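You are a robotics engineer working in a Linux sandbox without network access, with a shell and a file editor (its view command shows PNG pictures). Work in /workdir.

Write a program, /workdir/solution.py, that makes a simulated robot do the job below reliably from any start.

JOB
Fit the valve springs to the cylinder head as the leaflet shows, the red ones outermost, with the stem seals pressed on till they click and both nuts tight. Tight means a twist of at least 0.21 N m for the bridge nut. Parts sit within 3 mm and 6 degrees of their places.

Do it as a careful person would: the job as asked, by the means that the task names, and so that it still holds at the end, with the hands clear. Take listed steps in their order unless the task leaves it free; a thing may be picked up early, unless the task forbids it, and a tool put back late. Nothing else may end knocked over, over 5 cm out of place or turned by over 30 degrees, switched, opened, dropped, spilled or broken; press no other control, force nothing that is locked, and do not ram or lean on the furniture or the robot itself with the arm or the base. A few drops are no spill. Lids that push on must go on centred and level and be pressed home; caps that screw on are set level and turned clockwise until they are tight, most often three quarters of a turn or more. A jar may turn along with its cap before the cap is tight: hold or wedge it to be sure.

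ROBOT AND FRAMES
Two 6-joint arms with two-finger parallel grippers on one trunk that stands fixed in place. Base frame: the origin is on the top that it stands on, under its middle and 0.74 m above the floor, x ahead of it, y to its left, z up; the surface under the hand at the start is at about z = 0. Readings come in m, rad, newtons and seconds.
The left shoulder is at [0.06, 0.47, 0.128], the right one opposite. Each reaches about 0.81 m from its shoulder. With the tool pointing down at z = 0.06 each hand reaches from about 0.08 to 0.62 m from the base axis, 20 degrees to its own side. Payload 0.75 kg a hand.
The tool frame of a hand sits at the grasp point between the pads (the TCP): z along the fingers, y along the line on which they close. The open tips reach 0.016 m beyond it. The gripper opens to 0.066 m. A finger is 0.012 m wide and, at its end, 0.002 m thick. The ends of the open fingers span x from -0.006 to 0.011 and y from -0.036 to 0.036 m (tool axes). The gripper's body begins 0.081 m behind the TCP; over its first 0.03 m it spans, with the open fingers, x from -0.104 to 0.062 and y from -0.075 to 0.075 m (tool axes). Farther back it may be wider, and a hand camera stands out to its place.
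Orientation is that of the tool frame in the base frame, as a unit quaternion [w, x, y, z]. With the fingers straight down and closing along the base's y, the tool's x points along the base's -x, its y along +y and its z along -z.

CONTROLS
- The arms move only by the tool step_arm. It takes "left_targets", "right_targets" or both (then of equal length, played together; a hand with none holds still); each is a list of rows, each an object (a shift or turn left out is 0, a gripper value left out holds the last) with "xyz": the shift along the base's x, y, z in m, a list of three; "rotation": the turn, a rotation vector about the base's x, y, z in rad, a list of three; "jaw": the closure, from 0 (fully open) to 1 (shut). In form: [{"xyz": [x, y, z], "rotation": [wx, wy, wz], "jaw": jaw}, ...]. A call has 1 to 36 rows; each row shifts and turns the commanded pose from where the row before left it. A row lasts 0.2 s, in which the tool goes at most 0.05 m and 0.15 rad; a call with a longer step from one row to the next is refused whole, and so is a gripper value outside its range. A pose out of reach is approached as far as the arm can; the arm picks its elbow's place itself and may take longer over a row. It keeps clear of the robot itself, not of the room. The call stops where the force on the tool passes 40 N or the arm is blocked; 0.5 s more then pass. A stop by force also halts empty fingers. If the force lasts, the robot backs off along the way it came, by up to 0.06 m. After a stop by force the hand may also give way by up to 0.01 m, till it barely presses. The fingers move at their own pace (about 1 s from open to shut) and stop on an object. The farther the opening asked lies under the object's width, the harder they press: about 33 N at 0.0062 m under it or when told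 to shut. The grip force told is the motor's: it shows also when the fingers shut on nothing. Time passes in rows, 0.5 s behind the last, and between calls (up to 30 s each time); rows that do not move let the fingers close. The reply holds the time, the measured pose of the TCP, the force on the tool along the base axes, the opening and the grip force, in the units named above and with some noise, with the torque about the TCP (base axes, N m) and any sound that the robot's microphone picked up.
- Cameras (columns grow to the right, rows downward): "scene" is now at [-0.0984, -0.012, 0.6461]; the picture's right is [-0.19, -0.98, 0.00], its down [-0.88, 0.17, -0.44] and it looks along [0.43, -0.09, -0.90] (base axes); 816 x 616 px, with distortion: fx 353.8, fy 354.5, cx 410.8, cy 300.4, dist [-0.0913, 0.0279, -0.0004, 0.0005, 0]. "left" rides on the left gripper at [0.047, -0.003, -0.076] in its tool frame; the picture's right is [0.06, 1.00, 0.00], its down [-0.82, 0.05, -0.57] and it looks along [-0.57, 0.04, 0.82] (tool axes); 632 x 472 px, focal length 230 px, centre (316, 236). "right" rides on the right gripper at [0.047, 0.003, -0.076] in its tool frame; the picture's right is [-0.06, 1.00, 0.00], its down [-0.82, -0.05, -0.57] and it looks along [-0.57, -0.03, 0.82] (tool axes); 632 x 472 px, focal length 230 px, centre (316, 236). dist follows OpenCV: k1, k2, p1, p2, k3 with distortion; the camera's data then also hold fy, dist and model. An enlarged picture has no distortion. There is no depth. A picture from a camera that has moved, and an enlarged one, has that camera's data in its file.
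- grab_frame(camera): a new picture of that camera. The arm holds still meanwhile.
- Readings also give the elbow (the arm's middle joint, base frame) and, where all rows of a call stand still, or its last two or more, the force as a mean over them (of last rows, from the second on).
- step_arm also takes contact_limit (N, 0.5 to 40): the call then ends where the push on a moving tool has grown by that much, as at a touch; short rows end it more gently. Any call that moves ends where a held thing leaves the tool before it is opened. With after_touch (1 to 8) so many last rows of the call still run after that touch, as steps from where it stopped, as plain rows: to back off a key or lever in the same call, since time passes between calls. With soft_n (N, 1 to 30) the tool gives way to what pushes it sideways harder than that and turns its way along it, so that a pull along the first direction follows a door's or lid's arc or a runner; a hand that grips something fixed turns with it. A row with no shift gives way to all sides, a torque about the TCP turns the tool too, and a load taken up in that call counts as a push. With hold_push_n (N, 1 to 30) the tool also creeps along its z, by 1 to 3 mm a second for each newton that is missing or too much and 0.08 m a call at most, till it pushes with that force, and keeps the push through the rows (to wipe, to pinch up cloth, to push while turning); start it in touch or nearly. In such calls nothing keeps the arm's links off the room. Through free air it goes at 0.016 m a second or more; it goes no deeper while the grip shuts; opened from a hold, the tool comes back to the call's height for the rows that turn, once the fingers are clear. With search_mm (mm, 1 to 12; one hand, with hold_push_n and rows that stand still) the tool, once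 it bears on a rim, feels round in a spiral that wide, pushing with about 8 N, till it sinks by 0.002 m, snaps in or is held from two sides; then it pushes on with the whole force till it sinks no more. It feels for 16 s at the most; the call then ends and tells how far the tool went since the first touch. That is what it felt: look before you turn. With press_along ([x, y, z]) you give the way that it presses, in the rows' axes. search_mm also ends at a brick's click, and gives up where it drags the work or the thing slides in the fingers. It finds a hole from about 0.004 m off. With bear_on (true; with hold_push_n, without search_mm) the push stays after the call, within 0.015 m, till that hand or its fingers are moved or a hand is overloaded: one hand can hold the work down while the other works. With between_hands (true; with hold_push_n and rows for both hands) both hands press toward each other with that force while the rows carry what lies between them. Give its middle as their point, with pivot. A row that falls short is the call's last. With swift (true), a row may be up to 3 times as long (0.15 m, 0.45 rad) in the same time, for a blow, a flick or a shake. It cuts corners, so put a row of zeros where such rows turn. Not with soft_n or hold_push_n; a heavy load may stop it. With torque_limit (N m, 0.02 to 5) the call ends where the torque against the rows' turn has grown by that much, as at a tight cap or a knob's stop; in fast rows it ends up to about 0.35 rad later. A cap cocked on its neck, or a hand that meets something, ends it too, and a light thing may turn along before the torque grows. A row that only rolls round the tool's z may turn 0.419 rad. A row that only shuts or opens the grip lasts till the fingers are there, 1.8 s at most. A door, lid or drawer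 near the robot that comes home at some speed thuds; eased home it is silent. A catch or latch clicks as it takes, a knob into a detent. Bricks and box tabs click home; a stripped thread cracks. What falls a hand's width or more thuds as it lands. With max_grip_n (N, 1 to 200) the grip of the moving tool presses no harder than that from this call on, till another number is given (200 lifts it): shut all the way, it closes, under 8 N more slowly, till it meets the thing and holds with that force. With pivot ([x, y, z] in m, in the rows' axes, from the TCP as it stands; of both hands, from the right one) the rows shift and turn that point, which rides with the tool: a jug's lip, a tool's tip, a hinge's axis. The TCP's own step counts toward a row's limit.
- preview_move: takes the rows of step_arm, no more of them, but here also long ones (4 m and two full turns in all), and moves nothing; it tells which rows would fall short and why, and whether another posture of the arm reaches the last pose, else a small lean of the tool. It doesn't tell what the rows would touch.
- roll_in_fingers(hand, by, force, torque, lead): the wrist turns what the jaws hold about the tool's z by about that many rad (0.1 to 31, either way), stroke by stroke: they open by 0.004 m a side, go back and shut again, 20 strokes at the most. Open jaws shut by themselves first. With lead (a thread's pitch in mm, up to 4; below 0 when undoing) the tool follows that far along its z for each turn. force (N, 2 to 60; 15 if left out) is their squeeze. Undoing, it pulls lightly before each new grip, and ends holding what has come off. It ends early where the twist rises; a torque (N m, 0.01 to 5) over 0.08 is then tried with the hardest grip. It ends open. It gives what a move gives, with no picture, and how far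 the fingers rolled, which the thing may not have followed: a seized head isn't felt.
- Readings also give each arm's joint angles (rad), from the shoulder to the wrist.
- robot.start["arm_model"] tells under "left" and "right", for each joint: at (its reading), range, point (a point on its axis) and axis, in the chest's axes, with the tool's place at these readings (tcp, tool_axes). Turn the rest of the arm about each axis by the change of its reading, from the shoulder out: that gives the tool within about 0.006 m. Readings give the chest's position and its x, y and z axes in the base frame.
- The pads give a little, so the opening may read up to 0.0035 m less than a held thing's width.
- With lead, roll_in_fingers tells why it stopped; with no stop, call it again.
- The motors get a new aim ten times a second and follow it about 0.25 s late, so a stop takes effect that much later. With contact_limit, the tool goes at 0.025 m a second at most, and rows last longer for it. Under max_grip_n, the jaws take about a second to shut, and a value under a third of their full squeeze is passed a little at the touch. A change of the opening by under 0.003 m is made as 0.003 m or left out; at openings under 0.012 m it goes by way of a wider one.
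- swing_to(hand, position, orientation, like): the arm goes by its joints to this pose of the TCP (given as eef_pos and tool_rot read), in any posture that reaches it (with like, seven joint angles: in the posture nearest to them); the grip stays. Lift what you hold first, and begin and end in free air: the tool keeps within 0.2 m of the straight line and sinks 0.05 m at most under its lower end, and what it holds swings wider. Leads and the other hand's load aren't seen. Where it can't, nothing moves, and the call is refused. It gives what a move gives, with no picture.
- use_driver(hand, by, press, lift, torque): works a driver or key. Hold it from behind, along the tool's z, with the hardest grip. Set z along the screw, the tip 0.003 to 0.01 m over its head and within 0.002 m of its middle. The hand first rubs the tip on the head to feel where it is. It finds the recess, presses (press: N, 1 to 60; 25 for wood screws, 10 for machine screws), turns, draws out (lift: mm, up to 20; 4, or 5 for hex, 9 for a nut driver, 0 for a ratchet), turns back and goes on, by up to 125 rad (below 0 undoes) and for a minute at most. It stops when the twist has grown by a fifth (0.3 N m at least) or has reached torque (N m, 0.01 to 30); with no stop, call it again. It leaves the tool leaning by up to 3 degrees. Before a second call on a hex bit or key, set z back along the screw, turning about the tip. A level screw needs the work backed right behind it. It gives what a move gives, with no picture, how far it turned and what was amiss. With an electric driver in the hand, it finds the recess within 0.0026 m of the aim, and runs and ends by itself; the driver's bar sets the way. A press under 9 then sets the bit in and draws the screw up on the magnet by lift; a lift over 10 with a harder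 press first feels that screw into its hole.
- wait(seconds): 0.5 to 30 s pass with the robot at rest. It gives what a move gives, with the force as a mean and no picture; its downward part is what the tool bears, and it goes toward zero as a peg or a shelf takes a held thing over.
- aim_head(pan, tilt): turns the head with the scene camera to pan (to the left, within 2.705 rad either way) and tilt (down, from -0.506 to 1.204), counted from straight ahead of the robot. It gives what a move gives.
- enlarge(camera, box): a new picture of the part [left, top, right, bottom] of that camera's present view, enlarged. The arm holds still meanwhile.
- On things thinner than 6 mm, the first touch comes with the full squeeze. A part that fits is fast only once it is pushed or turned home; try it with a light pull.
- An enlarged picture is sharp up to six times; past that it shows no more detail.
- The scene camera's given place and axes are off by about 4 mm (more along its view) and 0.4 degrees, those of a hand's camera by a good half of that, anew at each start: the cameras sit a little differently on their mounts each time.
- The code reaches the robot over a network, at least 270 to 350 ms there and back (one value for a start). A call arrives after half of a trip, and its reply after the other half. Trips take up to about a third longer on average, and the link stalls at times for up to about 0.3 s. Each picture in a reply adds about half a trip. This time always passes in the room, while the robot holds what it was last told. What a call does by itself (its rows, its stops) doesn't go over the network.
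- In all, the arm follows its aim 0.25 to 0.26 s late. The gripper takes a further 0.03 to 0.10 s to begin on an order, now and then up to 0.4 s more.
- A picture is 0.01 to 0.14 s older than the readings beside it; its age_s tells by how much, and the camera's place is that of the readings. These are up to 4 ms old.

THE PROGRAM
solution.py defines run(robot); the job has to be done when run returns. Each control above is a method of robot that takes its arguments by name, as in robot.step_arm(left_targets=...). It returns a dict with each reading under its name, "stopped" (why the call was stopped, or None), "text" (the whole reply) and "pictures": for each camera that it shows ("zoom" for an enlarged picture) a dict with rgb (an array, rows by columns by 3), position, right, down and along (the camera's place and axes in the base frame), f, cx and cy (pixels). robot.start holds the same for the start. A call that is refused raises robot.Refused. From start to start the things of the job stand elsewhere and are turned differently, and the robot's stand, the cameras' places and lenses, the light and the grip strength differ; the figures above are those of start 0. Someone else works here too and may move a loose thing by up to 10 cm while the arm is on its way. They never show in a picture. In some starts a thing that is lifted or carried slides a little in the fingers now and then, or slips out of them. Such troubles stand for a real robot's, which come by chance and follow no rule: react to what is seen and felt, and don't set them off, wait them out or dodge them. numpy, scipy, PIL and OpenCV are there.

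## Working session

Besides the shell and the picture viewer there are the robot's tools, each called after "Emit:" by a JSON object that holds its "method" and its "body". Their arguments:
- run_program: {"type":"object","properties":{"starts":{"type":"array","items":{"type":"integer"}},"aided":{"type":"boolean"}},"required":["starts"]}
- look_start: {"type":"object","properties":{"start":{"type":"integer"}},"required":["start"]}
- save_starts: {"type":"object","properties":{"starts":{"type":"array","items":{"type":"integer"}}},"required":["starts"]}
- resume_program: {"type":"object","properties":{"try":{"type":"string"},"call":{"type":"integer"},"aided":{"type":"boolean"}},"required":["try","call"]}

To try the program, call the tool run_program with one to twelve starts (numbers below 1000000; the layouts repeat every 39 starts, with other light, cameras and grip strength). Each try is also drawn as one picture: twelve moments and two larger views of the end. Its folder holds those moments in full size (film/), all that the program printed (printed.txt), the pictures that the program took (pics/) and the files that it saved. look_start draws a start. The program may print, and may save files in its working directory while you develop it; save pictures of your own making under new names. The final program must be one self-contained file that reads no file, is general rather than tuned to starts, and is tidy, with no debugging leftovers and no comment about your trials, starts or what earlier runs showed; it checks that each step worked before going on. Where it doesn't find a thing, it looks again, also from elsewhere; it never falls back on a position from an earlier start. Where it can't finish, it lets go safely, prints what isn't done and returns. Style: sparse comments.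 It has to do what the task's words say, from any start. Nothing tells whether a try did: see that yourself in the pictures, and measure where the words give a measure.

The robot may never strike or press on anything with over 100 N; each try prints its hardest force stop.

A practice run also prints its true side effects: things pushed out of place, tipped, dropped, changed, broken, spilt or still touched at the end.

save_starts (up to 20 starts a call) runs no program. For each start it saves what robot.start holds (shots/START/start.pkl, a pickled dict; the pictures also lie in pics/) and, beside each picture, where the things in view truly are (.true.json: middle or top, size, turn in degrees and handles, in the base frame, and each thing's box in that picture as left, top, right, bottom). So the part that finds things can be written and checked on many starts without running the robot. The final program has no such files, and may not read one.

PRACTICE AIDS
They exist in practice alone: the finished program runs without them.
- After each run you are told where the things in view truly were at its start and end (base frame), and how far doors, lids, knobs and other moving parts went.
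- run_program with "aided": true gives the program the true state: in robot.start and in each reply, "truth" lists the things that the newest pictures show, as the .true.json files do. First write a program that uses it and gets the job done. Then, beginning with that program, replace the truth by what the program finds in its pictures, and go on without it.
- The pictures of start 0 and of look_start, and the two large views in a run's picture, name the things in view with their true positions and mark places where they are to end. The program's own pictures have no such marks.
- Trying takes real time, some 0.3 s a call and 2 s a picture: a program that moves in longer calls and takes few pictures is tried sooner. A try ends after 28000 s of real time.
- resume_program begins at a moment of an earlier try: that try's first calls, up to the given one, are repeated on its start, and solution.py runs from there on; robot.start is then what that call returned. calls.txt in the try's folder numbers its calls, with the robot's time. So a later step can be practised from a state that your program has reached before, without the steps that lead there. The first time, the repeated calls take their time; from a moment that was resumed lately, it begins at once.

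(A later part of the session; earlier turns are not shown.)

```bash
cd /workdir && cat src/d_chart.py src/e_arm.py
```

```text
# ---------------------------------------------------------------- where things and cameras truly are

SHOULDER = {"left": np.array([0.06, 0.47, 0.128]), "right": np.array([0.06, -0.47, 0.128])}
UPPER_ARM, UPPER_BEND, FOREARM, HAND = 0.30585, 0.19596, 0.3, 0.1997


def forward(side, joints):
    q = np.moveaxis(joints, -1, 0)
    upper = about(UP, q[0]) @ about(EY, q[1] + UPPER_BEND)
    fore = about(UP, q[0]) @ about(EY, q[1] + q[2])
    tool = fore @ about(UP, q[3]) @ about(EY, q[4]) @ about(UP, q[5])
    return frame(tool, SHOULDER[side] + upper[..., 2] * UPPER_ARM + fore[..., 2] * FOREARM + tool[..., 2] * HAND)


def backward(side, pose):
    """Joint angles with the elbow up; out of reach the arm is stretched."""
    x, y, z = np.moveaxis(pose[..., :3, 3] - pose[..., :3, 2] * HAND - SHOULDER[side], -1, 0)
    elbow = np.arccos(((x * x + y * y + z * z - UPPER_ARM ** 2 - FOREARM ** 2) / (2 * UPPER_ARM * FOREARM)).clip(-1, 1))
    lean = np.arctan2(np.hypot(x, y), z) - np.arctan2(FOREARM * np.sin(elbow), UPPER_ARM + FOREARM * np.cos(elbow))
    swing = np.arctan2(y, x)
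    w = about(EY, -lean - elbow) @ about(UP, -swing) @ pose[..., :3, :3]
    return np.stack([swing, lean - UPPER_BEND, elbow + UPPER_BEND, np.arctan2(w[..., 1, 2], w[..., 0, 2]),
                     np.arccos(w[..., 2, 2].clip(-1, 1)), np.arctan2(w[..., 2, 1], -w[..., 2, 0])], -1)


class Chart:
    """One running estimate of the joints' offsets, the scene camera's error and the fixtures' places."""

    def __init__(self):
        offsets = np.array([1, 1, 1, 2, 2, 3]) * DEG
        doubts = {"left": offsets, "right": offsets, "scene": np.repeat((6 * MM, 0.4 * DEG), 3)}
        doubts.update({fixture: (0.03, 0.03, 0.1) for fixture in (HEAD, LEAFLET) + BOARDS})
        ends = np.cumsum([len(doubt) for doubt in doubts.values()])
        self.slots = {key: slice(end - len(doubt), end) for (key, doubt), end in zip(doubts.items(), ends)}
        self.doubt = np.diag(np.concatenate(list(doubts.values())) ** 2)
        self.state = np.zeros(len(self.doubt))
        self.known = []

    def __getitem__(self, key):
        return self.state[self.slots[key]]

    def place(self, fixture):
        x, y, yaw = self[fixture]
        return frame(turn(UP * yaw), (x, y, fixture.height))

    def enter(self, fixture, pose):
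        slot = self.slots[fixture]
        self.state[slot] = *pose[:2, 3], heading(pose)
        self.doubt[slot], self.doubt[:, slot] = 0, 0
        self.doubt[slot, slot] = np.diag([0.03, 0.03, 0.1]) ** 2
        self.known += [fixture] * (fixture not in self.known)

    def solids(self):
        return ROBOT + [solid.at(self.place(fixture)) for fixture in self.known for solid in fixture.solids]

    def learn(self, fixture, camera, seen, information):
        """Takes in a sighting; camera() gives the camera's pose under the present estimate."""
        relative, start = inv(camera()) @ seen, self.state.copy()
        noise = inv(information + spread(0.05, 0.5)) + inv(spread(0.5 * MM, 0.003))

        def miss(state):
            self.state = state
            return twist(camera() @ relative, self.place(fixture))

        state = start
        for _ in range(2):
            error = miss(state)
            slope = np.transpose([(miss(state + 1e-6 * step) - error) / 1e-6 for step in np.eye(len(state))])
            gain = self.doubt @ slope.T @ inv(slope @ self.doubt @ slope.T + noise)
            state = start - gain @ (error + slope @ (start - state))
        self.state, self.doubt = state, self.doubt - gain @ slope @ self.doubt
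        self.doubt = (self.doubt + self.doubt.T) / 2

    def loosen(self, side):
        slot = self.slots[side]
        self.doubt[slot, slot] += np.diag([0.5, 0.7, 0.7, 1, 1, 1]) ** 2 * 1e-6


# ---------------------------------------------------------------- finding things

LEVEL = np.diag(1 / np.array([0.03, 0.03, 1e-4, 1e-4, 1e-4, 0.2]) ** 2)


def from_above(shots, pixel_size):
    """Joins pictures from one spot into a view straight down on the table."""
    eye, total, weight = shots[0].eye, 0, 1e-3
    size = int(1.36 / pixel_size), int(0.7 / pixel_size)
    centre = (0.68 - eye[1]) / pixel_size, (0.68 - eye[0]) / pixel_size
    for shot in shots:
        view = shot.redrawn(np.c_[-EY, -EX, -UP], eye[2] / pixel_size, centre, size)
        share = np.minimum(cv2.distanceTransform(view.clear, cv2.DIST_L2, 3), 60)[..., None]
        total, weight = total + view.rgb * share, weight + share
    view.rgb = (total / weight).astype(np.uint8)
    view.clear = cv2.erode((weight[..., 0] > 0.5).astype(np.uint8), np.ones((9, 9)))
    return view


def locate(view, fixture, around, span):
    """A fixture's place in a view from above, and how well it agrees."""
    coarse, fine = view.scaled(2.2 * MM), view.scaled(0.8 * MM)
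    poses = [frame(turn(UP * a * DEG), (*around, fixture.height)) for a in range(-30, 31, 2)]
    found = []
    for _, pose in sweep(coarse, fixture.rough, poses, int(span / 0.0022), 0.8, True)[:3]:
        poses = [pose @ frame(turn(UP * a * DEG)) for a in (-1, 0, 1)]
        pose = sweep(fine, fixture.shape, poses, 14, 1.0, True)[0][1]
        pose, _ = fit(fine, fixture.shape, pose, (4, 3, 2), LEVEL)
        found.append((agreement(fine, fixture.shape, pose, 2), pose))
    return max(found, key=lambda item: item[0])


def judged(view, close, kind, pose):
    merit = agreement(close, kind.detail, pose) * explained(close, kind.detail, pose, kind.hull)
    return Part(kind, pose, merit * (filled(view, kind.shape, pose) if kind.shape.tint else 1))


def close_up(shot, kind, point):
    native = norm(point - shot.eye) * (unit(point - shot.eye) @ shot.pose[:3, 2]) ** 1.5 / shot.f
    return shot.facing(point, max(kind.detail.grain, 0.7 * native), 1.3 * kind.size)


def recognise(shot, kind, poses, span, solids, tries):
    """The part that best explains the picture, starting from these poses and up to span beside them."""
    view = shot.facing(np.mean([pose[:3, 3] for pose in poses], 0), kind.pixel, span + 1.3 * kind.size)
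    solids = [solid for solid in solids if solid.gap(poses[0][:3, 3]) < 0.08]
    tried, found = [], []

    def refined(pose):
        close, part = close_up(shot, kind, pose[:3, 3]), Part(kind, pose)
        for solid in solids:
            if solid.may_hide(part, shot.eye):
                close.hide(solid.corners, 2)
        return [judged(view, close, kind, fit(close, kind.detail, variant, (2.5, 2, 1.5, 1.5), spread(0.006, 0.2))[0])
                for variant in kind.variants(view, close, pose)]

    def rank(part):
        return part.merit * (1.15 if abs(np.sin(2 * angle(part.pose[:3, 2], UP))) < 0.15 else 1)

    for _, pose in itertools.chain.from_iterable(
            sweep(view, kind.shape, some, int(span / kind.pixel), level=span > 0.03) for some in (poses[:1], poses)):
        if len(tried) >= tries or any(part.merit > kind.certain for part in found):
            break
        if not any(kind.alike(pose, other) and norm(view.pixels(pose[:3, 3]) - view.pixels(other[:3, 3])) < 8 for other in tried):
            tried.append(pose)
            found += refined(pose)
    best = max(found, key=rank)
    return best if best.merit > kind.certain else max([best] + refined(best.pose), key=rank)


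def rested(part, solids, shifts, doubt):
    """The shift, of those given, that best lets the part lie on what is there."""
    hull = part.hull[::2]
    near = [solid for solid in solids if solid.gap(part.middle) < part.kind.size + norm(shifts).max()]
    gaps = gap_to(near, hull + shifts[:, None]).min(1)
    below = gap_to(near, np.r_[part.middle[:2], hull[:, 2].min()] + shifts)
    return shifts[(abs(gaps) / (0.3 * MM) + below.clip(0) / (2 * MM) + (norm(shifts) / doubt) ** 2).argmin()]


def spot(view, kind):
    """Where in the view a part of this kind most likely lies: by its colour and by edges that run all ways."""
    blur = 0.7 * kind.radius * view.f / view.eye[2]
    ways = view.slopes[..., 1:] * view.clear[..., None]
    both = cv2.GaussianBlur(np.dstack([norm(ways), ways]), (0, 0), blur)
    mark = both[..., 0] - norm(both[..., 1:])
    if kind.shape.tint:
        blot = view.blot(kind.shape.tint, 7)
        mark *= cv2.GaussianBlur(blot, (0, 0), blur) - cv2.GaussianBlur(blot, (0, 0), 2.5 * blur)
    return np.array(np.unravel_index(mark.argmax(), mark.shape)[::-1]) if mark.max() > 0.02 else None


def lying_about(view, coarse, kind, solids, count):
    """Up to count parts of this kind in a view from above; each is then left out of the coarse view."""
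    found, rest = [], coarse.copy()
    for _ in range(count + 5):
        pixel = spot(rest, kind)
        if pixel is None or sum(part.merit > SURE for part in found) >= count:
            break
        line = rest.at_height(pixel, np.arange(0.13, -0.003, -0.002)[:, None])
        point = line[(gap_to(solids, line - UP * kind.top) < 0).argmax()]
        part = recognise(view, kind, [frame(rot, point) for rot in kind.guesses(rest.ray(pixel))], kind.span, solids, 4)
        along = np.arange(-30, 31)[:, None] * MM * unit(part.middle - view.eye)
        part.pose = shifted(part.pose, rested(part, solids, along, 8 * MM))
        rest.hide(point + circle(12) * kind.radius)
        if part.merit > LIKELY and all(norm(part.middle - other.middle) > kind.top for other in found):
            found.append(part)
            rest.hide(part.hull, 2)
    found = sorted(found, key=lambda part: -part.merit)[:count]
    for part in found:
        coarse.hide(part.hull, 2)
        view.hide(part.hull)
    return found


SURE, LIKELY = 0.18, 0.05


# ---------------------------------------------------------------- the arms

class Trouble(Exception):
    """A step that did not work and may be tried again."""


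OPEN, TIP = 66 * MM, 15.8 * MM
LOWEST = np.array([-2.6, -1.5, 0.5, -2.4, 0.3, -2.85])
HIGHEST = np.array([2.6, 1.15, 2.8, 2.4, 2.1, 2.85])


def finger(back, across, out, half_width):
    """A point of the finger on the +y side: back from its tip, across and out from 0 to 1; in mm."""
    near, far = -1.5 - 0.36 * back, 8.5 + 0.19 * back + 0.9 * min(max(back - 44, 0), 11)
    inner, outer = 0.1 * back, min(1.6 + 0.467 * back, 27)
    return near + across * (far - near), half_width + inner + out * (outer - inner), TIP / MM - back


def fingers(width, backs=(0, 3, 7, 12, 18, 25, 34, 44, 56, 70, 85)):
    one = [finger(back, across, out, width / 2 / MM) for back in backs
           for across, out in ((0, 0), (1, 0), (0, 1), (0.5, 1), (1, 1), (0, 0.5), (1, 0.5))]
    return np.r_[one, np.multiply(one, (1, -1, 1))] * MM


def finger_edges(width):
    ends = [((0, 0, 0), (0, 1, 0)), ((1, 0, 0), (38, 0, 0)), ((1, 1, 1), (28, 1, 1)), ((1, 1, 0), (28, 1, 0))]
    lines = np.array([[finger(*end, width / 2 / MM) for end in pair] for pair in ends])
    return Wire(np.r_[lines, lines * (1, -1, 1)], 1.5 * MM)


BODY = np.array([(x, y, -78) for x in (-30, 0, 32, 65) for y in (-78, -52, -26, 0, 26, 52, 78)]
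                + [(x, y, -125) for x in (-30, 18, 65) for y in (-78, -26, 26, 78)]
                + [(x, y, z) for x in (-65, -107) for y in (-30, 0, 30) for z in (-102, -130, -160)]
                + [(x, y, z) for x, y in ((-45, 0), (45, 0), (0, -45), (0, 45)) for z in (-170, -220)]) * MM


def clearance(solids, poses, points):
    """For each pose, how near these points of the tool come to the solids or the table (up to 3 cm)."""
    cloud = carry(poses, points).astype(np.float32)
    gaps = np.minimum(cloud[..., 2] + MM, 0.03)
    for solid in solids:
        corners = solid.corners
        low, high = corners.min(0) - 0.03, corners.max(0) + 0.03
        near = (cloud[..., 2] < high[2]) & (cloud[..., 1] > low[1]) & (cloud[..., 1] < high[1]) \
            & (cloud[..., 0] > low[0]) & (cloud[..., 0] < high[0])
        gaps[near] = np.minimum(gaps[near], solid.gap(cloud[near]) + solid.loose * MM)
    return gaps.min(1)


def eased(count):
    return (1 - np.cos(np.arange(1, count + 1) * np.pi / count)) / 2


class Arm:
    """Poses given to an arm and read from it are the tool's true ones, as far as the chart knows."""

    def __init__(self, robot, side, chart):
        self.robot, self.side, self.chart = robot, side, chart
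        self.read(robot.start)
        self.lens = Shot.of(robot.start["pictures"][side])
        self.mount = self.told_mount = inv(forward(side, self.joints)) @ self.lens.pose
        self.aim = self.joints + self.lag(self.joints, 0)
        self.held = None

    def read(self, reply):
        w, x, y, z = reply[self.side + "_tool_rot"]
        self.joints = backward(self.side, frame(Rotation.from_quat((x, y, z, w)).as_matrix(), reply[self.side + "_eef_pos"]))
        self.width, self.force = reply[self.side + "_grip_width"], np.array(reply[self.side + "_wrist_force"])
        return reply

    @property
    def pose(self):
        return forward(self.side, self.joints + self.chart[self.side])

    @property
    def load(self):
        return Part(self.held.kind, self.pose @ self.held.pose)

    def lag(self, joints, sides):
        """How far the joints stay behind their aims: by their weight, and by friction on the side they came from."""
        out = UPPER_ARM * np.sin(joints[..., 1:2] + UPPER_BEND) * np.eye(6)[1]
        return sides * (np.array([4.2, 6.5, 7.5, 2.3, 2, 3.8]) * 1e-3 + 0.026 * out) - 0.06 * out - (0, 0.008, 0.003, 0, 0, 0)

    def strain(self, poses):
        """0 for an easy posture, more near the arm's limits, infinite beyond them."""
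        q = backward(self.side, poses) - self.chart[self.side]
        room = np.minimum(q - LOWEST, HIGHEST - q).min(-1)
        room = np.minimum(room, np.maximum(1.9 - abs(q[..., 5]), 1.45 - q[..., 4]))
        return np.where(room < 0, np.inf, (1 - room / 0.3).clip(0) ** 2)

    def rows(self, path):
        targets = np.r_[[self.joints] * 4, path - self.chart[self.side]]
        sides = ((targets[4:] - targets[:-4]) / 0.0015).clip(-1, 1)
        aims = targets[4:] + self.lag(targets[4:], sides)
        poses, rows = forward(self.side, np.r_[[self.aim], aims]), []
        for step in map(twist, poses[1:], poses):
            count = int(max(norm(step[:3]) / 0.048, norm(step[3:]) / 0.145)) + 1
            rows += [{"xyz": (step[:3] / count).tolist(), "rotation": (step[3:] / count).tolist()}] * count
        return rows, aims[-1], sides[-1]

    def step(self, rows, **options):
        return self.read(self.robot.step_arm(**{self.side + "_targets": rows}, **options))

    def play(self, path, trust=1.0, **options):
        """Runs through the joint angles, a row each, then mends the idea of where the aim is; gives why it stopped."""
        rows, aim, sides = self.rows(path)
        for first in range(0, len(rows), 36):
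            stopped = self.step(rows[first:first + 36], **options)["stopped"]
            if stopped:
                self.aim = self.joints + self.lag(self.joints, 0)
                return stopped
        least, most = (self.joints + self.lag(self.joints, np.where(abs(sides) < 1, end, sides)) for end in (-1, 1))
        self.aim = aim + trust * (aim.clip(least, most) - aim)

    def timed(self, path, pace):
        """The joint path, as rows that start and end gently and go at most about pace a row."""
        poses = forward(self.side, path)
        steps = np.array(list(map(twist, poses[1:], poses)))
        way = np.r_[0, np.cumsum(np.maximum(norm(steps[:, :3]) / pace, norm(steps[:, 3:]) / 0.14) + 1e-6)]
        ticks = eased(int(1.5 * way[-1]) + 2) * way[-1]
        return np.transpose([np.interp(ticks, way, column) for column in path.T])

    def line(self, goal, pace=0.012):
        start = self.pose
        poses = np.array([twisted(start, twist(goal, start) * k / 8) for k in range(9)])
        return self.timed(backward(self.side, poses), pace)

    def go(self, path, trust=1.0, **options):
        stopped = self.play(path, trust, **options)
        if stopped:
            raise Trouble(f"the {self.side} arm was stopped: {stopped}")

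    def slide(self, goal, pace=0.012, **options):
        self.go(self.line(self.drawn_in(goal), pace), **options)

    def drawn_in(self, poses):
        """The poses, moved level toward the shoulder as far as it takes to reach them."""
        wrist = poses[..., :3, 3] - poses[..., :3, 2] * HAND - SHOULDER[self.side]
        over = norm(wrist[..., :2]) - np.sqrt((0.599 ** 2 - wrist[..., 2] ** 2).clip(0.01))
        return shifted(poses, -unit(wrist * (1, 1, 0)) * over.clip(0)[..., None])

    def outline(self, width=None):
        points = [fingers(self.width if width is None else width), BODY]
        return np.vstack(points + ([self.held.hull] if self.held else []))

    def travel(self, goal, solids):
        """To the goal by way of the joints, and just high enough to clear the solids."""
        ends = self.joints + self.chart[self.side], backward(self.side, goal)
        poses = forward(self.side, np.linspace(*ends, 41))
        lift, points = np.zeros(len(poses)), self.outline()
        for _ in range(30):
            short = (0.018 - clearance(solids, self.drawn_in(shifted(poses, lift[:, None] * UP)), points)).clip(0, 0.03)
            if short.max() < 2 * MM:
                break
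            lift += short * 1.2
        lift = np.maximum(lift, ndimage.gaussian_filter1d(ndimage.maximum_filter1d(lift, 7), 1.5, mode="nearest"))
        legs = [shifted(poses[0], np.linspace(0, lift[0], 6)[:, None] * UP), shifted(poses, lift[:, None] * UP),
                shifted(poses[-1], np.linspace(lift[-1], 0, 6)[:, None] * UP)]
        self.go(np.vstack([self.timed(backward(self.side, self.drawn_in(leg)), pace)
                           for leg, pace, rise in zip(legs, (0.025, 0.042, 0.02), (lift[0], 1, lift[-1])) if rise > MM]))

    def settle(self, goal, point, within, height=1.5 * MM, tries=8):
        """Corrects until this point of the tool is that near to where the goal has it, sideways and in height."""
        for attempt in range(tries + 1):
            miss = carry(goal, point) - carry(self.pose, point)
            if norm(miss[..., :2]).max() < within * (1 + 0.1 * attempt) and abs(miss[..., 2]).max() < height:
                return True
            if attempt < tries:
                self.go(self.line(goal), trust=0.6)
        return False

    def jaws(self, width, **options):
        self.step([{"jaw": float(np.clip(1 - width / OPEN, 0, 1))}], **options)

    def eye(self, reading):
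        return forward(self.side, reading + self.chart[self.side]) @ self.mount

    def look(self, points=None):
        """A picture from the hand, enlarged to these points if any are given."""
        if points is None:
            picture = self.robot.grab_frame(camera=self.side)["pictures"][self.side]
        else:
            self.lens.pose = self.pose @ self.mount
            box = self.lens.box(points)
            picture = self.robot.enlarge(camera=self.side, box=box)["pictures"]["zoom"]
        shot = Shot.of(picture)
        self.joints = backward(self.side, shot.pose @ inv(self.told_mount))
        shot.pose = self.pose @ self.mount
        return shot

    def past_fingers(self, shot):
        """A copy of the picture in which the fingers are left out."""
        shot = shot.copy()
        for backs in ((0, 44), (44, 56, 80)):
            for points in np.split(carry(self.pose, fingers(self.width, backs)), 2):
                shot.hide(points, shot.f * 0.01)
        return shot

    def find_fingers(self):
        """Sets the camera's mount by where it shows the fingers."""
        self.jaws(0.036)
        shape = finger_edges(self.width)
        shot = self.look(carry(self.pose, shape.points * 1.2))
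        ray = unit(self.pose[:3, 3] - shot.eye)
        view = shot.facing(self.pose[:3, 3], 0.35 * MM, 0.055)
        pose = sweep(view, shape, [shifted(self.pose, ray * d * MM) for d in range(-6, 7, 2)], 20)[0][1]
        pose, _ = fit(shot, shape, frame(self.pose[:3, :3], pose[:3, 3]), (5, 3, 2, 2), spread(2 * MM, 0.003))
        note("fingers", self.side, agreement(shot, shape, pose), twist(pose, self.pose) * 1000)  #dev
        if agreement(shot, shape, pose) < 0.4:
            return False
        self.mount = inv(pose) @ shot.pose
        return True
```

```bash
cd /workdir && cat src/f_plan.py src/g_bench.py src/h_job.py src/z_dev.py
```

```text
# ---------------------------------------------------------------- choosing grips and places

REGRASP = 3.0
SPINS = frame(about(UP, np.arange(0, 360, 15) * DEG))
OVER = frame(about(EX, np.pi))


def held_at(rot, point, across, back):
    """The pose in the tool of a part turned so, whose given point lies that far back from the tips (mm)."""
    return frame(rot, np.array([across * MM, 0, TIP - back * MM]) - rot @ point)


def centred(kind, held):
    """The pose in the tool that the closing jaws give a part."""
    axis = held[:3, 0 if kind is BRIDGE else 2]
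    square = axis * (EY if abs(axis[1]) > 0.7 else 1 - EY)
    return frame(shortest_turn(axis, square) @ held[:3, :3], held[:3, 3] * (1 - EY))


def padded(points):
    """The share of these points of the tool that lie well on the pads."""
    x, back = points[:, 0] / MM, (TIP - points[:, 2]) / MM
    inside = np.min([back, 22 - back, x + 1.5 + 0.36 * back, 8.5 + 0.19 * back - x], axis=0)
    return (inside / 1.5).clip(0, 1).mean()


@cache
def grips(kind):
    """Ways to hold a part: its poses in the tool, the jaws' widths and what speaks against each."""
    found = []
    if kind is BRIDGE:
        for lean, along, back in itertools.product(range(-30, 31, 10), (-20, -10, 0, 10, 20), (0, 1.5, 3)):
            rot = DOWN @ about(EY, lean * DEG) @ about(UP, np.pi / 2)
            found.append((held_at(rot, EY * along * MM, 3.5, back), 34 * MM, abs(along) / 40 + (3 - back) / 4))
    else:
        low, high = kind.band
        line = np.linspace(low, high, 40)[:, None] * UP
        middles = [(low + high) / 2] + [end for end in (low + 7 * MM, high - 7 * MM) if kind.either_way]
        for lean, z, across, back in itertools.product(np.arange(-180, 180, 7.5), middles, (1, 3.5, 6), (1, 2.5, 4, 6, 8.5)):
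            pose = held_at(DOWN @ about(EY, lean * DEG), UP * z, across, back)
            touch = padded(carry(pose, line)) * (high - low)
            if touch > 1.4 * MM:
                flaw = 1.5 * (1 - min(touch / min(high - low, 9 * MM), 1)) ** 2 + 0.1 / back
                flaw += across / 15 if kind is NUT else abs(across - 3.5) / 15
                found.append((pose, 2 * kind.radius, flaw))
        for side, across, back in itertools.product((-1, 1), (1, 3.5, 6), (-3, 0, 3)):
            found.append((held_at(about(EX, side * np.pi / 2), 0 * UP, across, back), 2 * kind.top, 1 - back / 10 + abs(across - 3.5) / 15))
    return tuple(np.array(column) for column in zip(*found))


def likenesses(kind):
    """The turns that leave a part looking the same."""
    spins = SPINS[::12] if kind is BRIDGE else SPINS
    return np.r_[spins, spins @ OVER] if kind.either_way else spins


def trouble(arm, tools, width, solids, rise=0.015):
    """What speaks against each of these poses of the tool: its lean, the arm's posture, too little room."""
    lean = np.arccos((-tools[:, 2, 2]).clip(-1, 1))
    cost = np.where(lean < 57 * DEG, (lean / (60 * DEG)) ** 2, np.inf)
    ok = np.isfinite(cost)
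    if arm and ok.any():
        cost[ok] += np.maximum(arm.strain(tools[ok]), arm.strain(shifted(tools[ok], UP * rise)))
    for points, obstacles, wanted in ((fingers(width, (0,)), [], 2 * MM), (fingers(width), solids, 3.5 * MM), (BODY, solids, 10 * MM)):
        ok = np.isfinite(cost)
        if ok.any():
            short = (1 - clearance(obstacles, tools[ok], points) / wanted).clip(0)
            cost[ok] += np.where(short < 1.4, 2 * short ** 2, np.inf)
    return cost


def best_turns(arm, parts, held, widths, solids, rise=0.015):
    """For each way of holding, the least trouble over these poses of the part, and that pose of the tool."""
    tools = parts[None] @ inv(held)[:, None]
    costs = np.zeros(tools.shape[:2])
    for width in set(widths):
        rows = widths == width
        costs[rows] = trouble(arm, tools[rows].reshape(-1, 4, 4), width + 5 * MM, solids, rise).reshape(-1, len(parts))
    if arm:
        ok = np.isfinite(costs)
        costs[ok] += 0.08 * abs(backward(arm.side, tools[ok])[:, 5]) ** 2
    return costs.min(1), tools[np.arange(len(tools)), costs.argmin(1)]


def fitting(arm, kind, held, widths, seat, solids):
    """The trouble of fitting a part so held straight into its seat, and the tool's pose there."""
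    costs, tools = best_turns(arm, seat @ likenesses(kind), held, widths, solids, kind.entry - kind.seat + 8 * MM)
    if kind is NUT:
        costs[(held[:, 2, 2] > -np.cos(5 * DEG)) | (abs(held[:, 0, 3]) > 3.2 * MM)] = np.inf
    return costs, tools


def resting(kind, tilt, yaws, spot):
    """Poses of a part that rests on the table with its axis at this angle from upright."""
    rot = about(EY, tilt * DEG)
    spins = SPINS if 0 < tilt < 180 else SPINS[:1]
    poses = frame(about(UP, yaws), np.r_[spot, -(kind.hull @ rot[2]).min()])[:, None] @ frame(rot) @ spins
    return poses.reshape(-1, 4, 4)


def squared(part):
    """The part's pose with its y level, so that some of its turns hold the jaws level."""
    if part.kind is BRIDGE:
        return part.pose
    axis = part.pose[:3, 2]
    tilt = angle(axis, UP)
    nearest = round(tilt / (np.pi / 2)) * np.pi / 2
    tilt = nearest if abs(tilt - nearest) < 6 * DEG else tilt
    return frame(about(UP, np.arctan2(axis[1], axis[0]) * (np.sin(tilt) > 0.01)) @ about(EY, tilt), part.middle)


def choose_grip(arm, part, seat, solids, reluctance):
    """The trouble, the tool's pose and the jaws' width of the grip that gets the part furthest."""
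    kind = part.kind
    held, widths, flaws = grips(kind)
    costs, tools = best_turns(arm, squared(part) @ likenesses(kind), held, widths, solids)
    costs += flaws
    leans = np.round(held[:, [0, 2], 2] @ (1, 1j) + held[:, 1, 2] * 3, 2)
    few = np.concatenate([rows[costs[rows].argsort()[:4]] for rows in (np.flatnonzero(leans == lean) for lean in set(leans))])
    few = few[np.isfinite(costs[few])]
    if not len(few):
        return np.inf, None, None
    onward = [fitting(arm, kind, held[few], widths[few], seat, solids)[0]]
    for tilt, regrasps in kind.rests.items():
        rests = resting(kind, tilt, np.zeros(1), (0, 0))
        rests = np.r_[rests, rests @ OVER] if kind.either_way else rests
        onward.append(best_turns(None, rests, held[few], widths[few], [])[0] + REGRASP * regrasps + reluctance)
    total = costs[few] + np.min(onward, axis=0)
    best = few[total.argmin()]
    note("  grip", kind.name, "tilt %.0f" % (angle(part.pose[:3, 2], UP) / DEG), "lean %.0f" % (angle(tools[best, :3, 2], -UP) / DEG), held[best, :3, 3] * 1000, "cost %.1f" % costs[best], np.array(onward)[:, total.argmin()].round(1))  #dev
    return total.min(), tools[best], widths[best]


def choose_rest(arm, heir, held, width, solids):
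    """Where to set a held part down, so that the heir can then get it furthest; gives the tool's pose."""
    kind = held.kind
    spots = np.array(list(itertools.product(np.arange(0.07, 0.3, 0.03), np.arange(-0.36, 0.37, 0.03), [0.01])))
    room = np.min([solid.gap(spots) for solid in solids], axis=0)
    away = np.array([norm(spots - SHOULDER[a.side]) for a in (arm, heir)])
    spots = spots[(room.clip(None, 0.08) - 0.3 * abs(away - 0.35).max(0)).argsort()[::-1][:10]]
    yaws, options = np.arange(0, 360, 30) * DEG, []
    for (tilt, regrasps), spot in itertools.product(kind.rests.items(), spots):
        if options and min(cost for cost, _ in options) < REGRASP * regrasps:
            break
        poses = resting(kind, tilt, yaws, spot[:2]).reshape(len(yaws), -1, 4, 4)
        leans = np.array([0] if tilt == 0 and kind in (NUT, BRIDGE) else [0, -30, 30] if tilt == 0 else [-45, 45] if tilt < 180 else [-135, 135])
        nexts = np.array([held_at(DOWN @ about(EY, lean * DEG), 0 * UP, 3.5, 0) for lean in leans])
        tools = poses[:, :1] @ inv(nexts)
        later = trouble(heir, tools.reshape(-1, 4, 4), 2 * kind.radius + 0.01, solids).reshape(len(yaws), -1).min(1)
        later = later if 0 < tilt < 180 else 0 * later + later.min()
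        poses = np.concatenate([poses, poses @ OVER], 1) if kind.either_way else poses
        tools = poses @ inv(held.pose)
        tools = tools[np.arange(len(yaws)), tools[:, :, 2, 2].argmin(1)]
        costs = trouble(arm, tools, width + 0.01, solids) + later + REGRASP * regrasps
        costs[clearance(solids, shifted(tools @ held.pose, UP * 0.008), kind.hull) < 0.007] = np.inf
        options.append((costs.min(), tools[costs.argmin()]))
    return min(options, key=lambda option: option[0])


def viewpoints(arm, part, solids):
    """Poses from which the hand's camera sees the part well, the best first."""
    poses = np.array([frame(rot, part.middle - rot @ (across, 0, back))
                      for back, across in ((0.06, -0.03), (0.085, -0.035), (0.12, -0.03), (0.17, 0))
                      for lean in ((0, 0, 0), (0, 0.4, 0), (0, -0.4, 0))
                      for rot in about(UP, np.arange(0, 360, 20) * DEG) @ turn(lean) @ DOWN])
    cost = arm.strain(poses) + 10 * norm(poses[:, :3, 3] - part.middle) + 4 * (1 + poses[:, 2, 2])
    cost += 0.15 * backward(arm.side, poses)[:, 5] ** 2
    cost[clearance(solids, poses, arm.outline(OPEN)) < 0.012] = np.inf
    poses, cost = poses[np.isfinite(cost)], cost[np.isfinite(cost)]
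    cost += 4 * hidden(part, (poses @ arm.mount)[:, :3, 3], solids)
    return poses[cost.argsort()]


def hidden(part, eyes, solids):
    """For each eye, the share of the part that the solids hide."""
    points = part.middle + 0.7 * (part.hull[::len(part.hull) // 12] - part.middle)
    rays = points[None, :, None] + unit(eyes[:, None] - points)[:, :, None] * np.linspace(0.006, 0.11, 22)[:, None]
    near = [solid for solid in solids if solid.gap(part.middle) < 0.12]
    return (gap_to(near, rays).min(-1) < 0).mean(1)


# ---------------------------------------------------------------- keeping track of the table

def around(point, radius):
    return point + directions(20) * radius


def with_guesses(shot, part):
    return [part.pose] + [frame(rot, part.middle) for rot in part.kind.guesses(unit(part.middle - shot.eye))]


class Bench:
    """What is known of the table, and the ways of looking at it."""

    def __init__(self, robot):
        self.robot, self.chart = robot, Chart()
        self.arms = [Arm(robot, side, self.chart) for side in SHOULDER]
        self.loose, self.fitted = [], []

    def seat(self, kind, y):
        return self.chart.place(HEAD) @ frame(pos=(0, y * MM, kind.seat))

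    def parts(self):
        return self.loose + [Part(kind, self.seat(kind, y)) for kind, y in self.fitted]

    def solids(self, but=None):
        return self.chart.solids() + [part.solid for part in self.parts() if part is not but]

    def nearest_arm(self, point):
        return min(self.arms, key=lambda arm: norm(point - SHOULDER[arm.side]))

    def park(self, arm):
        goal = frame(DOWN, SHOULDER[arm.side] + (0.19, 0, 0.17))
        if norm(twist(goal, arm.pose)[:3]) > 0.05:
            arm.travel(goal, self.solids())

    def travel(self, arm, goal, but=None):
        for other in self.arms:
            if other is not arm:
                self.park(other)
        arm.travel(goal, self.solids(but))

    def overlook(self, arm, point, height, aside=0.0):
        """Brings the hand's camera over a point."""
        out = point - SHOULDER[arm.side]
        rot = about(UP, np.arctan2(out[1], out[0]) + aside) @ DOWN
        self.travel(arm, arm.drawn_in(frame(rot, point + rot[:, 0] * 0.3 * height + UP * height)))

    def overview(self):
        """The table as the head's camera shows it, with the fixtures entered in the chart."""
        for arm in self.arms:
            self.park(arm)
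        self.robot.aim_head(pan=0.0, tilt=0.95)
        lens = Shot.of(self.robot.grab_frame(camera="scene")["pictures"]["scene"])
        boxes = [lens.box(carry(lens.pose, [(a - 0.28, b - 0.21, 1), (a + 0.28, b + 0.21, 1)]))
                 for a, b in itertools.product((-0.74, -0.25, 0.25, 0.74), (-0.06, 0.35))]
        view = from_above([Shot.of(self.robot.enlarge(camera="scene", box=box)["pictures"]["zoom"]) for box in boxes], 0.5 * MM)
        self.scene = view.pose
        for fixture, middle in ((HEAD, (0.28, 0)), (BOARDS[0], (0.3, 0.29)), (BOARDS[1], (0.3, -0.32)), (LEAFLET, (0.48, 0))):
            view.pose = self.scene_pose()
            merit, pose = locate(view, fixture, middle, 0.16)
            note("overview", fixture.name, "%.2f" % merit, pose[:2, 3], "%.1f" % (heading(pose) / DEG))  #dev
            moved = fixture not in self.chart.known or norm(twist(pose, self.chart.place(fixture))[:3]) > 0.012
            if merit > 0.3 and moved:
                self.chart.enter(fixture, pose)
                if fixture is not LEAFLET:
                    seen = fit(view.scaled(0.7 * MM), fixture.shape, pose, (3, 2, 1.5, 1.5), spread(0.01, 0.008))
                    self.chart.learn(fixture, self.scene_pose, *seen)
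        return view

    def scene_pose(self):
        return twisted(self.scene, self.chart["scene"])

    def search(self, view, kinds):
        """Adds to the loose parts those of these kinds that a view from above shows and that are still missing."""
        coarse, place = view.scaled(1.2 * MM), self.chart.place(HEAD)
        view.hide(standing((62, 125, 7), z=-10).at(place).corners)
        coarse.clear = coarse.covered(standing((280, 640, 0), 330).corners)
        for solid in ROBOT + [solid.at(self.chart.place(fixture)) for fixture in (HEAD, LEAFLET) for solid in fixture.solids]:
            coarse.hide(solid.corners)
        for part in self.parts():
            coarse.hide(part.hull, 4)
        for kind in kinds:
            missing = kind.count - sum(part.kind is kind for part in self.parts())
            if missing:
                found = lying_about(view, coarse, kind, self.chart.solids(), missing)
                for part in found: note("  found", part)  #dev
                self.loose += found

    def sight(self, arm, shot, fixture=HEAD):
        """Mends the chart, and the picture's place, by what the picture shows of a fixture."""
        view, place = arm.past_fingers(shot), self.chart.place(fixture)
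        for part in self.parts() + ([arm.load] if arm.held else []):
            view.hide(part.hull, 2 * MM * shot.f / norm(part.middle - shot.eye))
        if fixture is not HEAD:
            view.hide(HEAD.solids[0].at(self.chart.place(HEAD)).corners)
        coarse, k = view.scaled(MM), shot.f * MM / shot.eye[2]
        ray = unit(place[:3, 3] - shot.eye)
        wide = [twisted(place, np.r_[ray * depth * MM, ray * roll * DEG]) for depth in (-6, 0, 6) for roll in range(-8, 9, 2)]
        for poses, span in (([place], 0.03), (wide, 0.14)):
            pose = sweep(coarse, fixture.shape, poses, int(span * coarse.f), 0.8)[0][1]
            pose, _ = fit(coarse, fixture.shape, pose, (4, 3, 3, 2), spread(0.01, 0.04))
            pose, information = fit(view, fixture.shape, pose, (2 * k, 1 + k, 2, 1.5), spread(0.01, 0.04))
            merit = agreement(view, fixture.shape, pose, 1.2 + 0.3 * k)
            note("  sight", fixture.name, "%.2f" % merit, span, twist(pose, place) * np.repeat((1e3, 1 / DEG), 3))  #dev
            draw("sight", view, fixture.shape, pose)  #dev
            if merit > (0.3 if len(poses) == 1 else 0.4):
                self.chart.loosen(arm.side)
                self.chart.learn(fixture, lambda: arm.pose @ arm.mount, pose, information)
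                shot.pose = arm.pose @ arm.mount
                return True
            if fixture is not HEAD:
                break
        return False

    def calibrate(self, arm):
        """Finds the fingers and the cylinder head in the hand's pictures."""
        found = sighted = 0
        for aside, height in ((0, 0.14), (0.7, 0.11), (-0.7, 0.12), (0.3, 0.18), (-0.3, 0.1)):
            self.overlook(arm, self.seat(SEAL, 40 * np.sign(SHOULDER[arm.side][1]))[:3, 3], height, aside)
            found = found or arm.find_fingers()
            sighted += self.sight(arm, arm.look())
            note("  offsets", self.chart[arm.side] / DEG, self.chart[HEAD], self.chart["scene"])  #dev
            if found and sighted >= 3:
                return
        raise Trouble(f"the {arm.side} hand's camera does not show the cylinder head")

    def examine(self, arm, part):
        """Looks closely at a loose part and at those beside it."""
        for goal in viewpoints(arm, part, self.solids(part))[:1]:
            self.travel(arm, goal)
            wide = arm.look()
            for fixture in self.chart.known:
                if fixture is not LEAFLET and norm(self.chart.place(fixture)[:3, 3] - part.middle) < 0.2:
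                    self.sight(arm, wide, fixture)
            for other in self.loose:
                if other is not part and norm(other.middle - part.middle) < 0.06 + other.kind.size:
                    self.recheck(arm.past_fingers(wide), other, with_guesses(wide, other), 0.01, SURE)
            shot = arm.past_fingers(arm.look(around(part.middle, part.kind.size + 0.024)))
            if self.recheck(shot, part, with_guesses(shot, part), 0.022, SURE):
                return True
        return False

    def recheck(self, shot, part, poses, span, least):
        keep("recheck", shot, part, poses, span, self.solids(part))  #dev
        seen = recognise(shot, part.kind, poses, span, self.solids(part), 8)
        note("  recheck", seen, "moved", (seen.middle - part.middle) * 1e3)  #dev
        draw("part", shot, part.kind.detail, seen.pose, 2)  #dev
        if seen.merit > least:
            part.pose, part.merit = seen.pose, seen.merit
        return seen.merit > least

    def check_load(self, arm):
        """Measures how the part sits in the fingers."""
        load, kind = arm.load, arm.held.kind
        shot = arm.past_fingers(arm.look(around(load.middle, kind.size + 0.008)))
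        poses = [twisted(load.pose, np.r_[0 * UP, arm.pose[:3, 1] * a * DEG]) for a in sorted(range(-60, 61, 10), key=abs)]
        if not self.recheck(shot, load, poses, 0.008, LIKELY):
            raise Trouble(f"the {kind.name} is not in the hand")
        arm.held = Part(kind, inv(arm.pose) @ load.pose, load.merit)
        note("  held", arm.held.middle * 1e3, arm.held.pose[:3, 2], "width %.1f" % (arm.width * 1e3))  #dev


# ---------------------------------------------------------------- the job

class Job(Bench):

    def prepare(self):
        view = self.overview()
        for arm in self.arms[::-1]:
            self.calibrate(arm)
        view.pose = self.scene_pose()
        self.search(view, (BRIDGE, RED, BLUE, SEAL, NUT, RETAINER))

    def take(self, arm, part, seat, reluctance):
        """Picks a part up."""
        kind, solids = part.kind, self.solids(part)
        lying = Part(kind, shifted(part.pose, rested(part, solids, np.arange(-6, 6.1, 0.25)[:, None] * MM * UP, 3 * MM)))
        cost, tool, width = choose_grip(arm, lying, seat, solids, reluctance)
        if not np.isfinite(cost):
            raise Trouble(f"there is no room to grip the {kind.name}")
        offset = shifted(tool, -lying.middle)
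        ahead = shifted(offset, -offset[:3, 2] * (kind.top + 0.008))
        lifts = np.arange(0, 0.08, 0.004)[:, None] * UP
        lift = lifts[(clearance(solids, shifted(ahead, lying.middle + lifts), fingers(width + 0.012)) > 0.007).argmax()]
        arm.jaws(width + 0.012)
        self.travel(arm, shifted(ahead, part.middle + lift))
        shot = arm.past_fingers(arm.look(around(part.middle, kind.size + 0.012)))
        if not self.recheck(shot, part, [part.pose], 0.012, LIKELY):
            raise Trouble(f"the {kind.name} is gone")
        arm.settle(shifted(ahead, part.middle + lift), UP * TIP, 1.5 * MM, 4 * MM, 3)
        if lift.any():
            arm.settle(shifted(ahead, part.middle), UP * TIP, 1.5 * MM, 3 * MM, 3)
        arm.settle(shifted(offset, part.middle), UP * TIP, 1 * MM, 0.8 * MM, 3)
        note("  miss", twist(shifted(offset, part.middle), arm.pose) * 1e3)  #dev
        arm.jaws(0)
        note("  closed %.1f" % (arm.width * 1e3), "force", arm.force)  #dev
        self.loose.remove(part)
        arm.held = Part(kind, centred(kind, inv(arm.pose) @ part.pose))
        arm.slide(shifted(arm.pose, UP * 0.03), 0.008)
        self.check_load(arm)

    def aimed(self, arm, rot, y, height):
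        """The tool's pose, turned about like rot, that holds its part true and that far over its seat."""
        held, seat = arm.held, self.seat(arm.held.kind, y)
        axis = rot @ held.pose[:3, 2]
        rot = shortest_turn(axis * np.sign(axis[2]), UP) @ rot
        if held.kind is BRIDGE:
            axis = rot @ held.pose[:3, 1]
            rot = shortest_turn(axis * np.sign(axis @ seat[:3, 1]), seat[:3, 1]) @ rot
        return frame(rot, seat[:3, 3] + UP * height - rot @ held.middle)

    def hover(self, arm, rot, y):
        """Brings the held part just over its stem or stud."""
        kind = arm.held.kind
        entry = kind.entry - kind.seat
        self.travel(arm, self.aimed(arm, rot, y, entry + 0.018))
        for height, within in ((0.004, 1 * MM), (0.003, 0.5 * MM)):
            if not self.sight(arm, arm.look()):
                raise Trouble("the cylinder head is not where it was")
            self.check_load(arm)
            arm.settle(self.aimed(arm, rot, y, entry + height), arm.held.middle, within)


# ================================================================ development wrapper
import io, os, pickle, time, traceback
np.set_printoptions(precision=2, suppress=True, linewidth=200)
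Part.__repr__ = lambda p: "%s %.2f [%.1f %.1f %.1f] t%.0f" % (p.kind.name, p.merit, *p.middle * 1e3, angle(p.pose[:3, 2], UP) / DEG)
_LOG = open("log.txt", "w", buffering=1)
_D = {"n": 0, "clock": 0, "t0": time.time(), "calls": [], "truth": [], "k": 0}
_NAMED = {k: v for k, v in dict(HEAD=HEAD, LEAFLET=LEAFLET, B0=BOARDS[0], B1=BOARDS[1], SEAL=SEAL, RED=RED, BLUE=BLUE, RETAINER=RETAINER, NUT=NUT, BRIDGE=BRIDGE).items()}


def note(*a):
    print("%4d %5.0f" % (_D["n"], _D["clock"]), *a, file=_LOG)


def draw(tag, shot, shape, pose, crop=None):
    os.makedirs("dr", exist_ok=True)
    _, px, _ = drawn(shot, shape, pose)
    im = np.ascontiguousarray(shot.rgb[..., ::-1]); ok = shot.sample(shot.clear, px)[0] > 0
    if crop:
        c = (px.max(0) + px.min(0)) / 2; h = max(np.ptp(px, axis=0) / [4 / 3, 1]) / 2 * 1.5; k = max(min(180 / h, 4), 0.5)
        M = np.array([[k, 0, 240 - k * c[0]], [0, k, 180 - k * c[1]]]); im = cv2.warpAffine(im, M, (480, 360), flags=cv2.INTER_CUBIC); px = px * k + M[:, 2]
    im = (255 * (im / 255.) ** 0.75).astype("u1")
    for u, o in zip(px, ok):
        if abs(u).max() < 5000: cv2.circle(im, tuple((u * 16).round().astype(int).tolist()), 6, (255, 0, 255) if o else (128, 128, 128), -1, cv2.LINE_AA, 4)
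    _D["k"] += 1
    cv2.imwrite("dr/%04d_%03d_%s.jpg" % (_D["n"], _D["k"] % 1000, tag), im, [cv2.IMWRITE_JPEG_QUALITY, 88])


class _Robot:
    def __init__(s, robot):
        s.r, s.start, s.Refused = robot, robot.start, robot.Refused

    def __getattr__(s, name):
        def call(**kw):
            _D["n"] += 1
            try:
                r = getattr(s.r, name)(**kw)
            except s.Refused as e:
                note("   REFUSED", name, e); raise
            _D["clock"] = r.get("clock", _D["clock"]); _D["last"] = r
            if "truth" in r: _D["truth"] = r["truth"]
            _D["calls"].append((_D["n"], name, kw, {k: v for k, v in r.items() if k != "pictures"}))
            if name in ("step_arm", "roll_in_fingers", "wait"):
                h = kw.get("hand") or ("left" if "left_targets" in kw else "right"); rows = kw.get(h + "_targets", [])
                opts = {k: v for k, v in kw.items() if "targets" not in k}
                d = np.sum([x.get("xyz", (0, 0, 0)) for x in rows], 0) * 1e3
                head = r["text"].split("clock")[0].strip().replace("\n", " ")
                tail = {k: v for k, v in r.items() if not k.startswith(("left", "right", "chest", "head ")) and k not in ("text", "pictures", "truth", "stopped", "clock")} or ""
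                tail = (tail, r["text"].split("head pan, tilt")[-1].split("\n", 1)[1:]) if tail or "\n" in r["text"].split("head pan, tilt")[-1].strip() else ""
                note("      >", name[:4], h[0], len(rows), np.round(d, 1), *[x["jaw"] for x in rows[:1] if "jaw" in x], opts or "", "pos", np.array(r[h + "_eef_pos"]) * 1e3, "F", np.array(r[h + "_wrist_force"]), "w %.1f" % (r[h + "_grip_width"] * 1e3), r["stopped"] or "", head[:300], tail)
            return r
        return call


class _Pick(pickle.Pickler):
    def persistent_id(s, o):
        if isinstance(o, _Robot): return "robot"
        for k, v in _NAMED.items():
            if o is v: return k
        if isinstance(o, type) and o.__name__ in globals() and globals()[o.__name__] is o and o.__module__ == __name__: return "class:" + o.__name__


def checkpoint(job, name, **extra):
    with open("cp_%s.pkl" % name, "wb") as f: _Pick(f, 2).dump((job, _D["n"], extra))
    note("=== checkpoint", name, "call", _D["n"], "real %.0f" % (time.time() - _D["t0"]))


def keep(tag, shot, *rest):
    os.makedirs("keep", exist_ok=True); _D["k"] += 1
    with open("keep/%04d_%03d_%s.pkl" % (_D["n"], _D["k"] % 1000, tag), "wb") as f:
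        _Pick(f, 2).dump((int(shot.rgb.sum(dtype=np.int64)), shot.f, shot.centre, shot.pose, cv2.imencode(".png", shot.clear)[1], _D["truth"], rest))


def restore(path, robot):
    class U(pickle.Unpickler):
        def persistent_load(s, k): return robot if k == "robot" else globals()[k[6:]] if k.startswith("class:") else _NAMED[k]
    job, _D["n"], extra = U(open(path, "rb")).load()
    return job, extra


_final_run = globals().get("run")


def run(robot):
    try:
        (globals().get("experiment") or _final_run)(_Robot(robot))
    except Exception:
        note(traceback.format_exc()); print(traceback.format_exc()[-700:])
    finally:
        note("end real %.0f cpu %.0f" % (time.time() - _D["t0"], time.process_time()))
        pickle.dump(_D["calls"], open("calls.pkl", "wb"))
```

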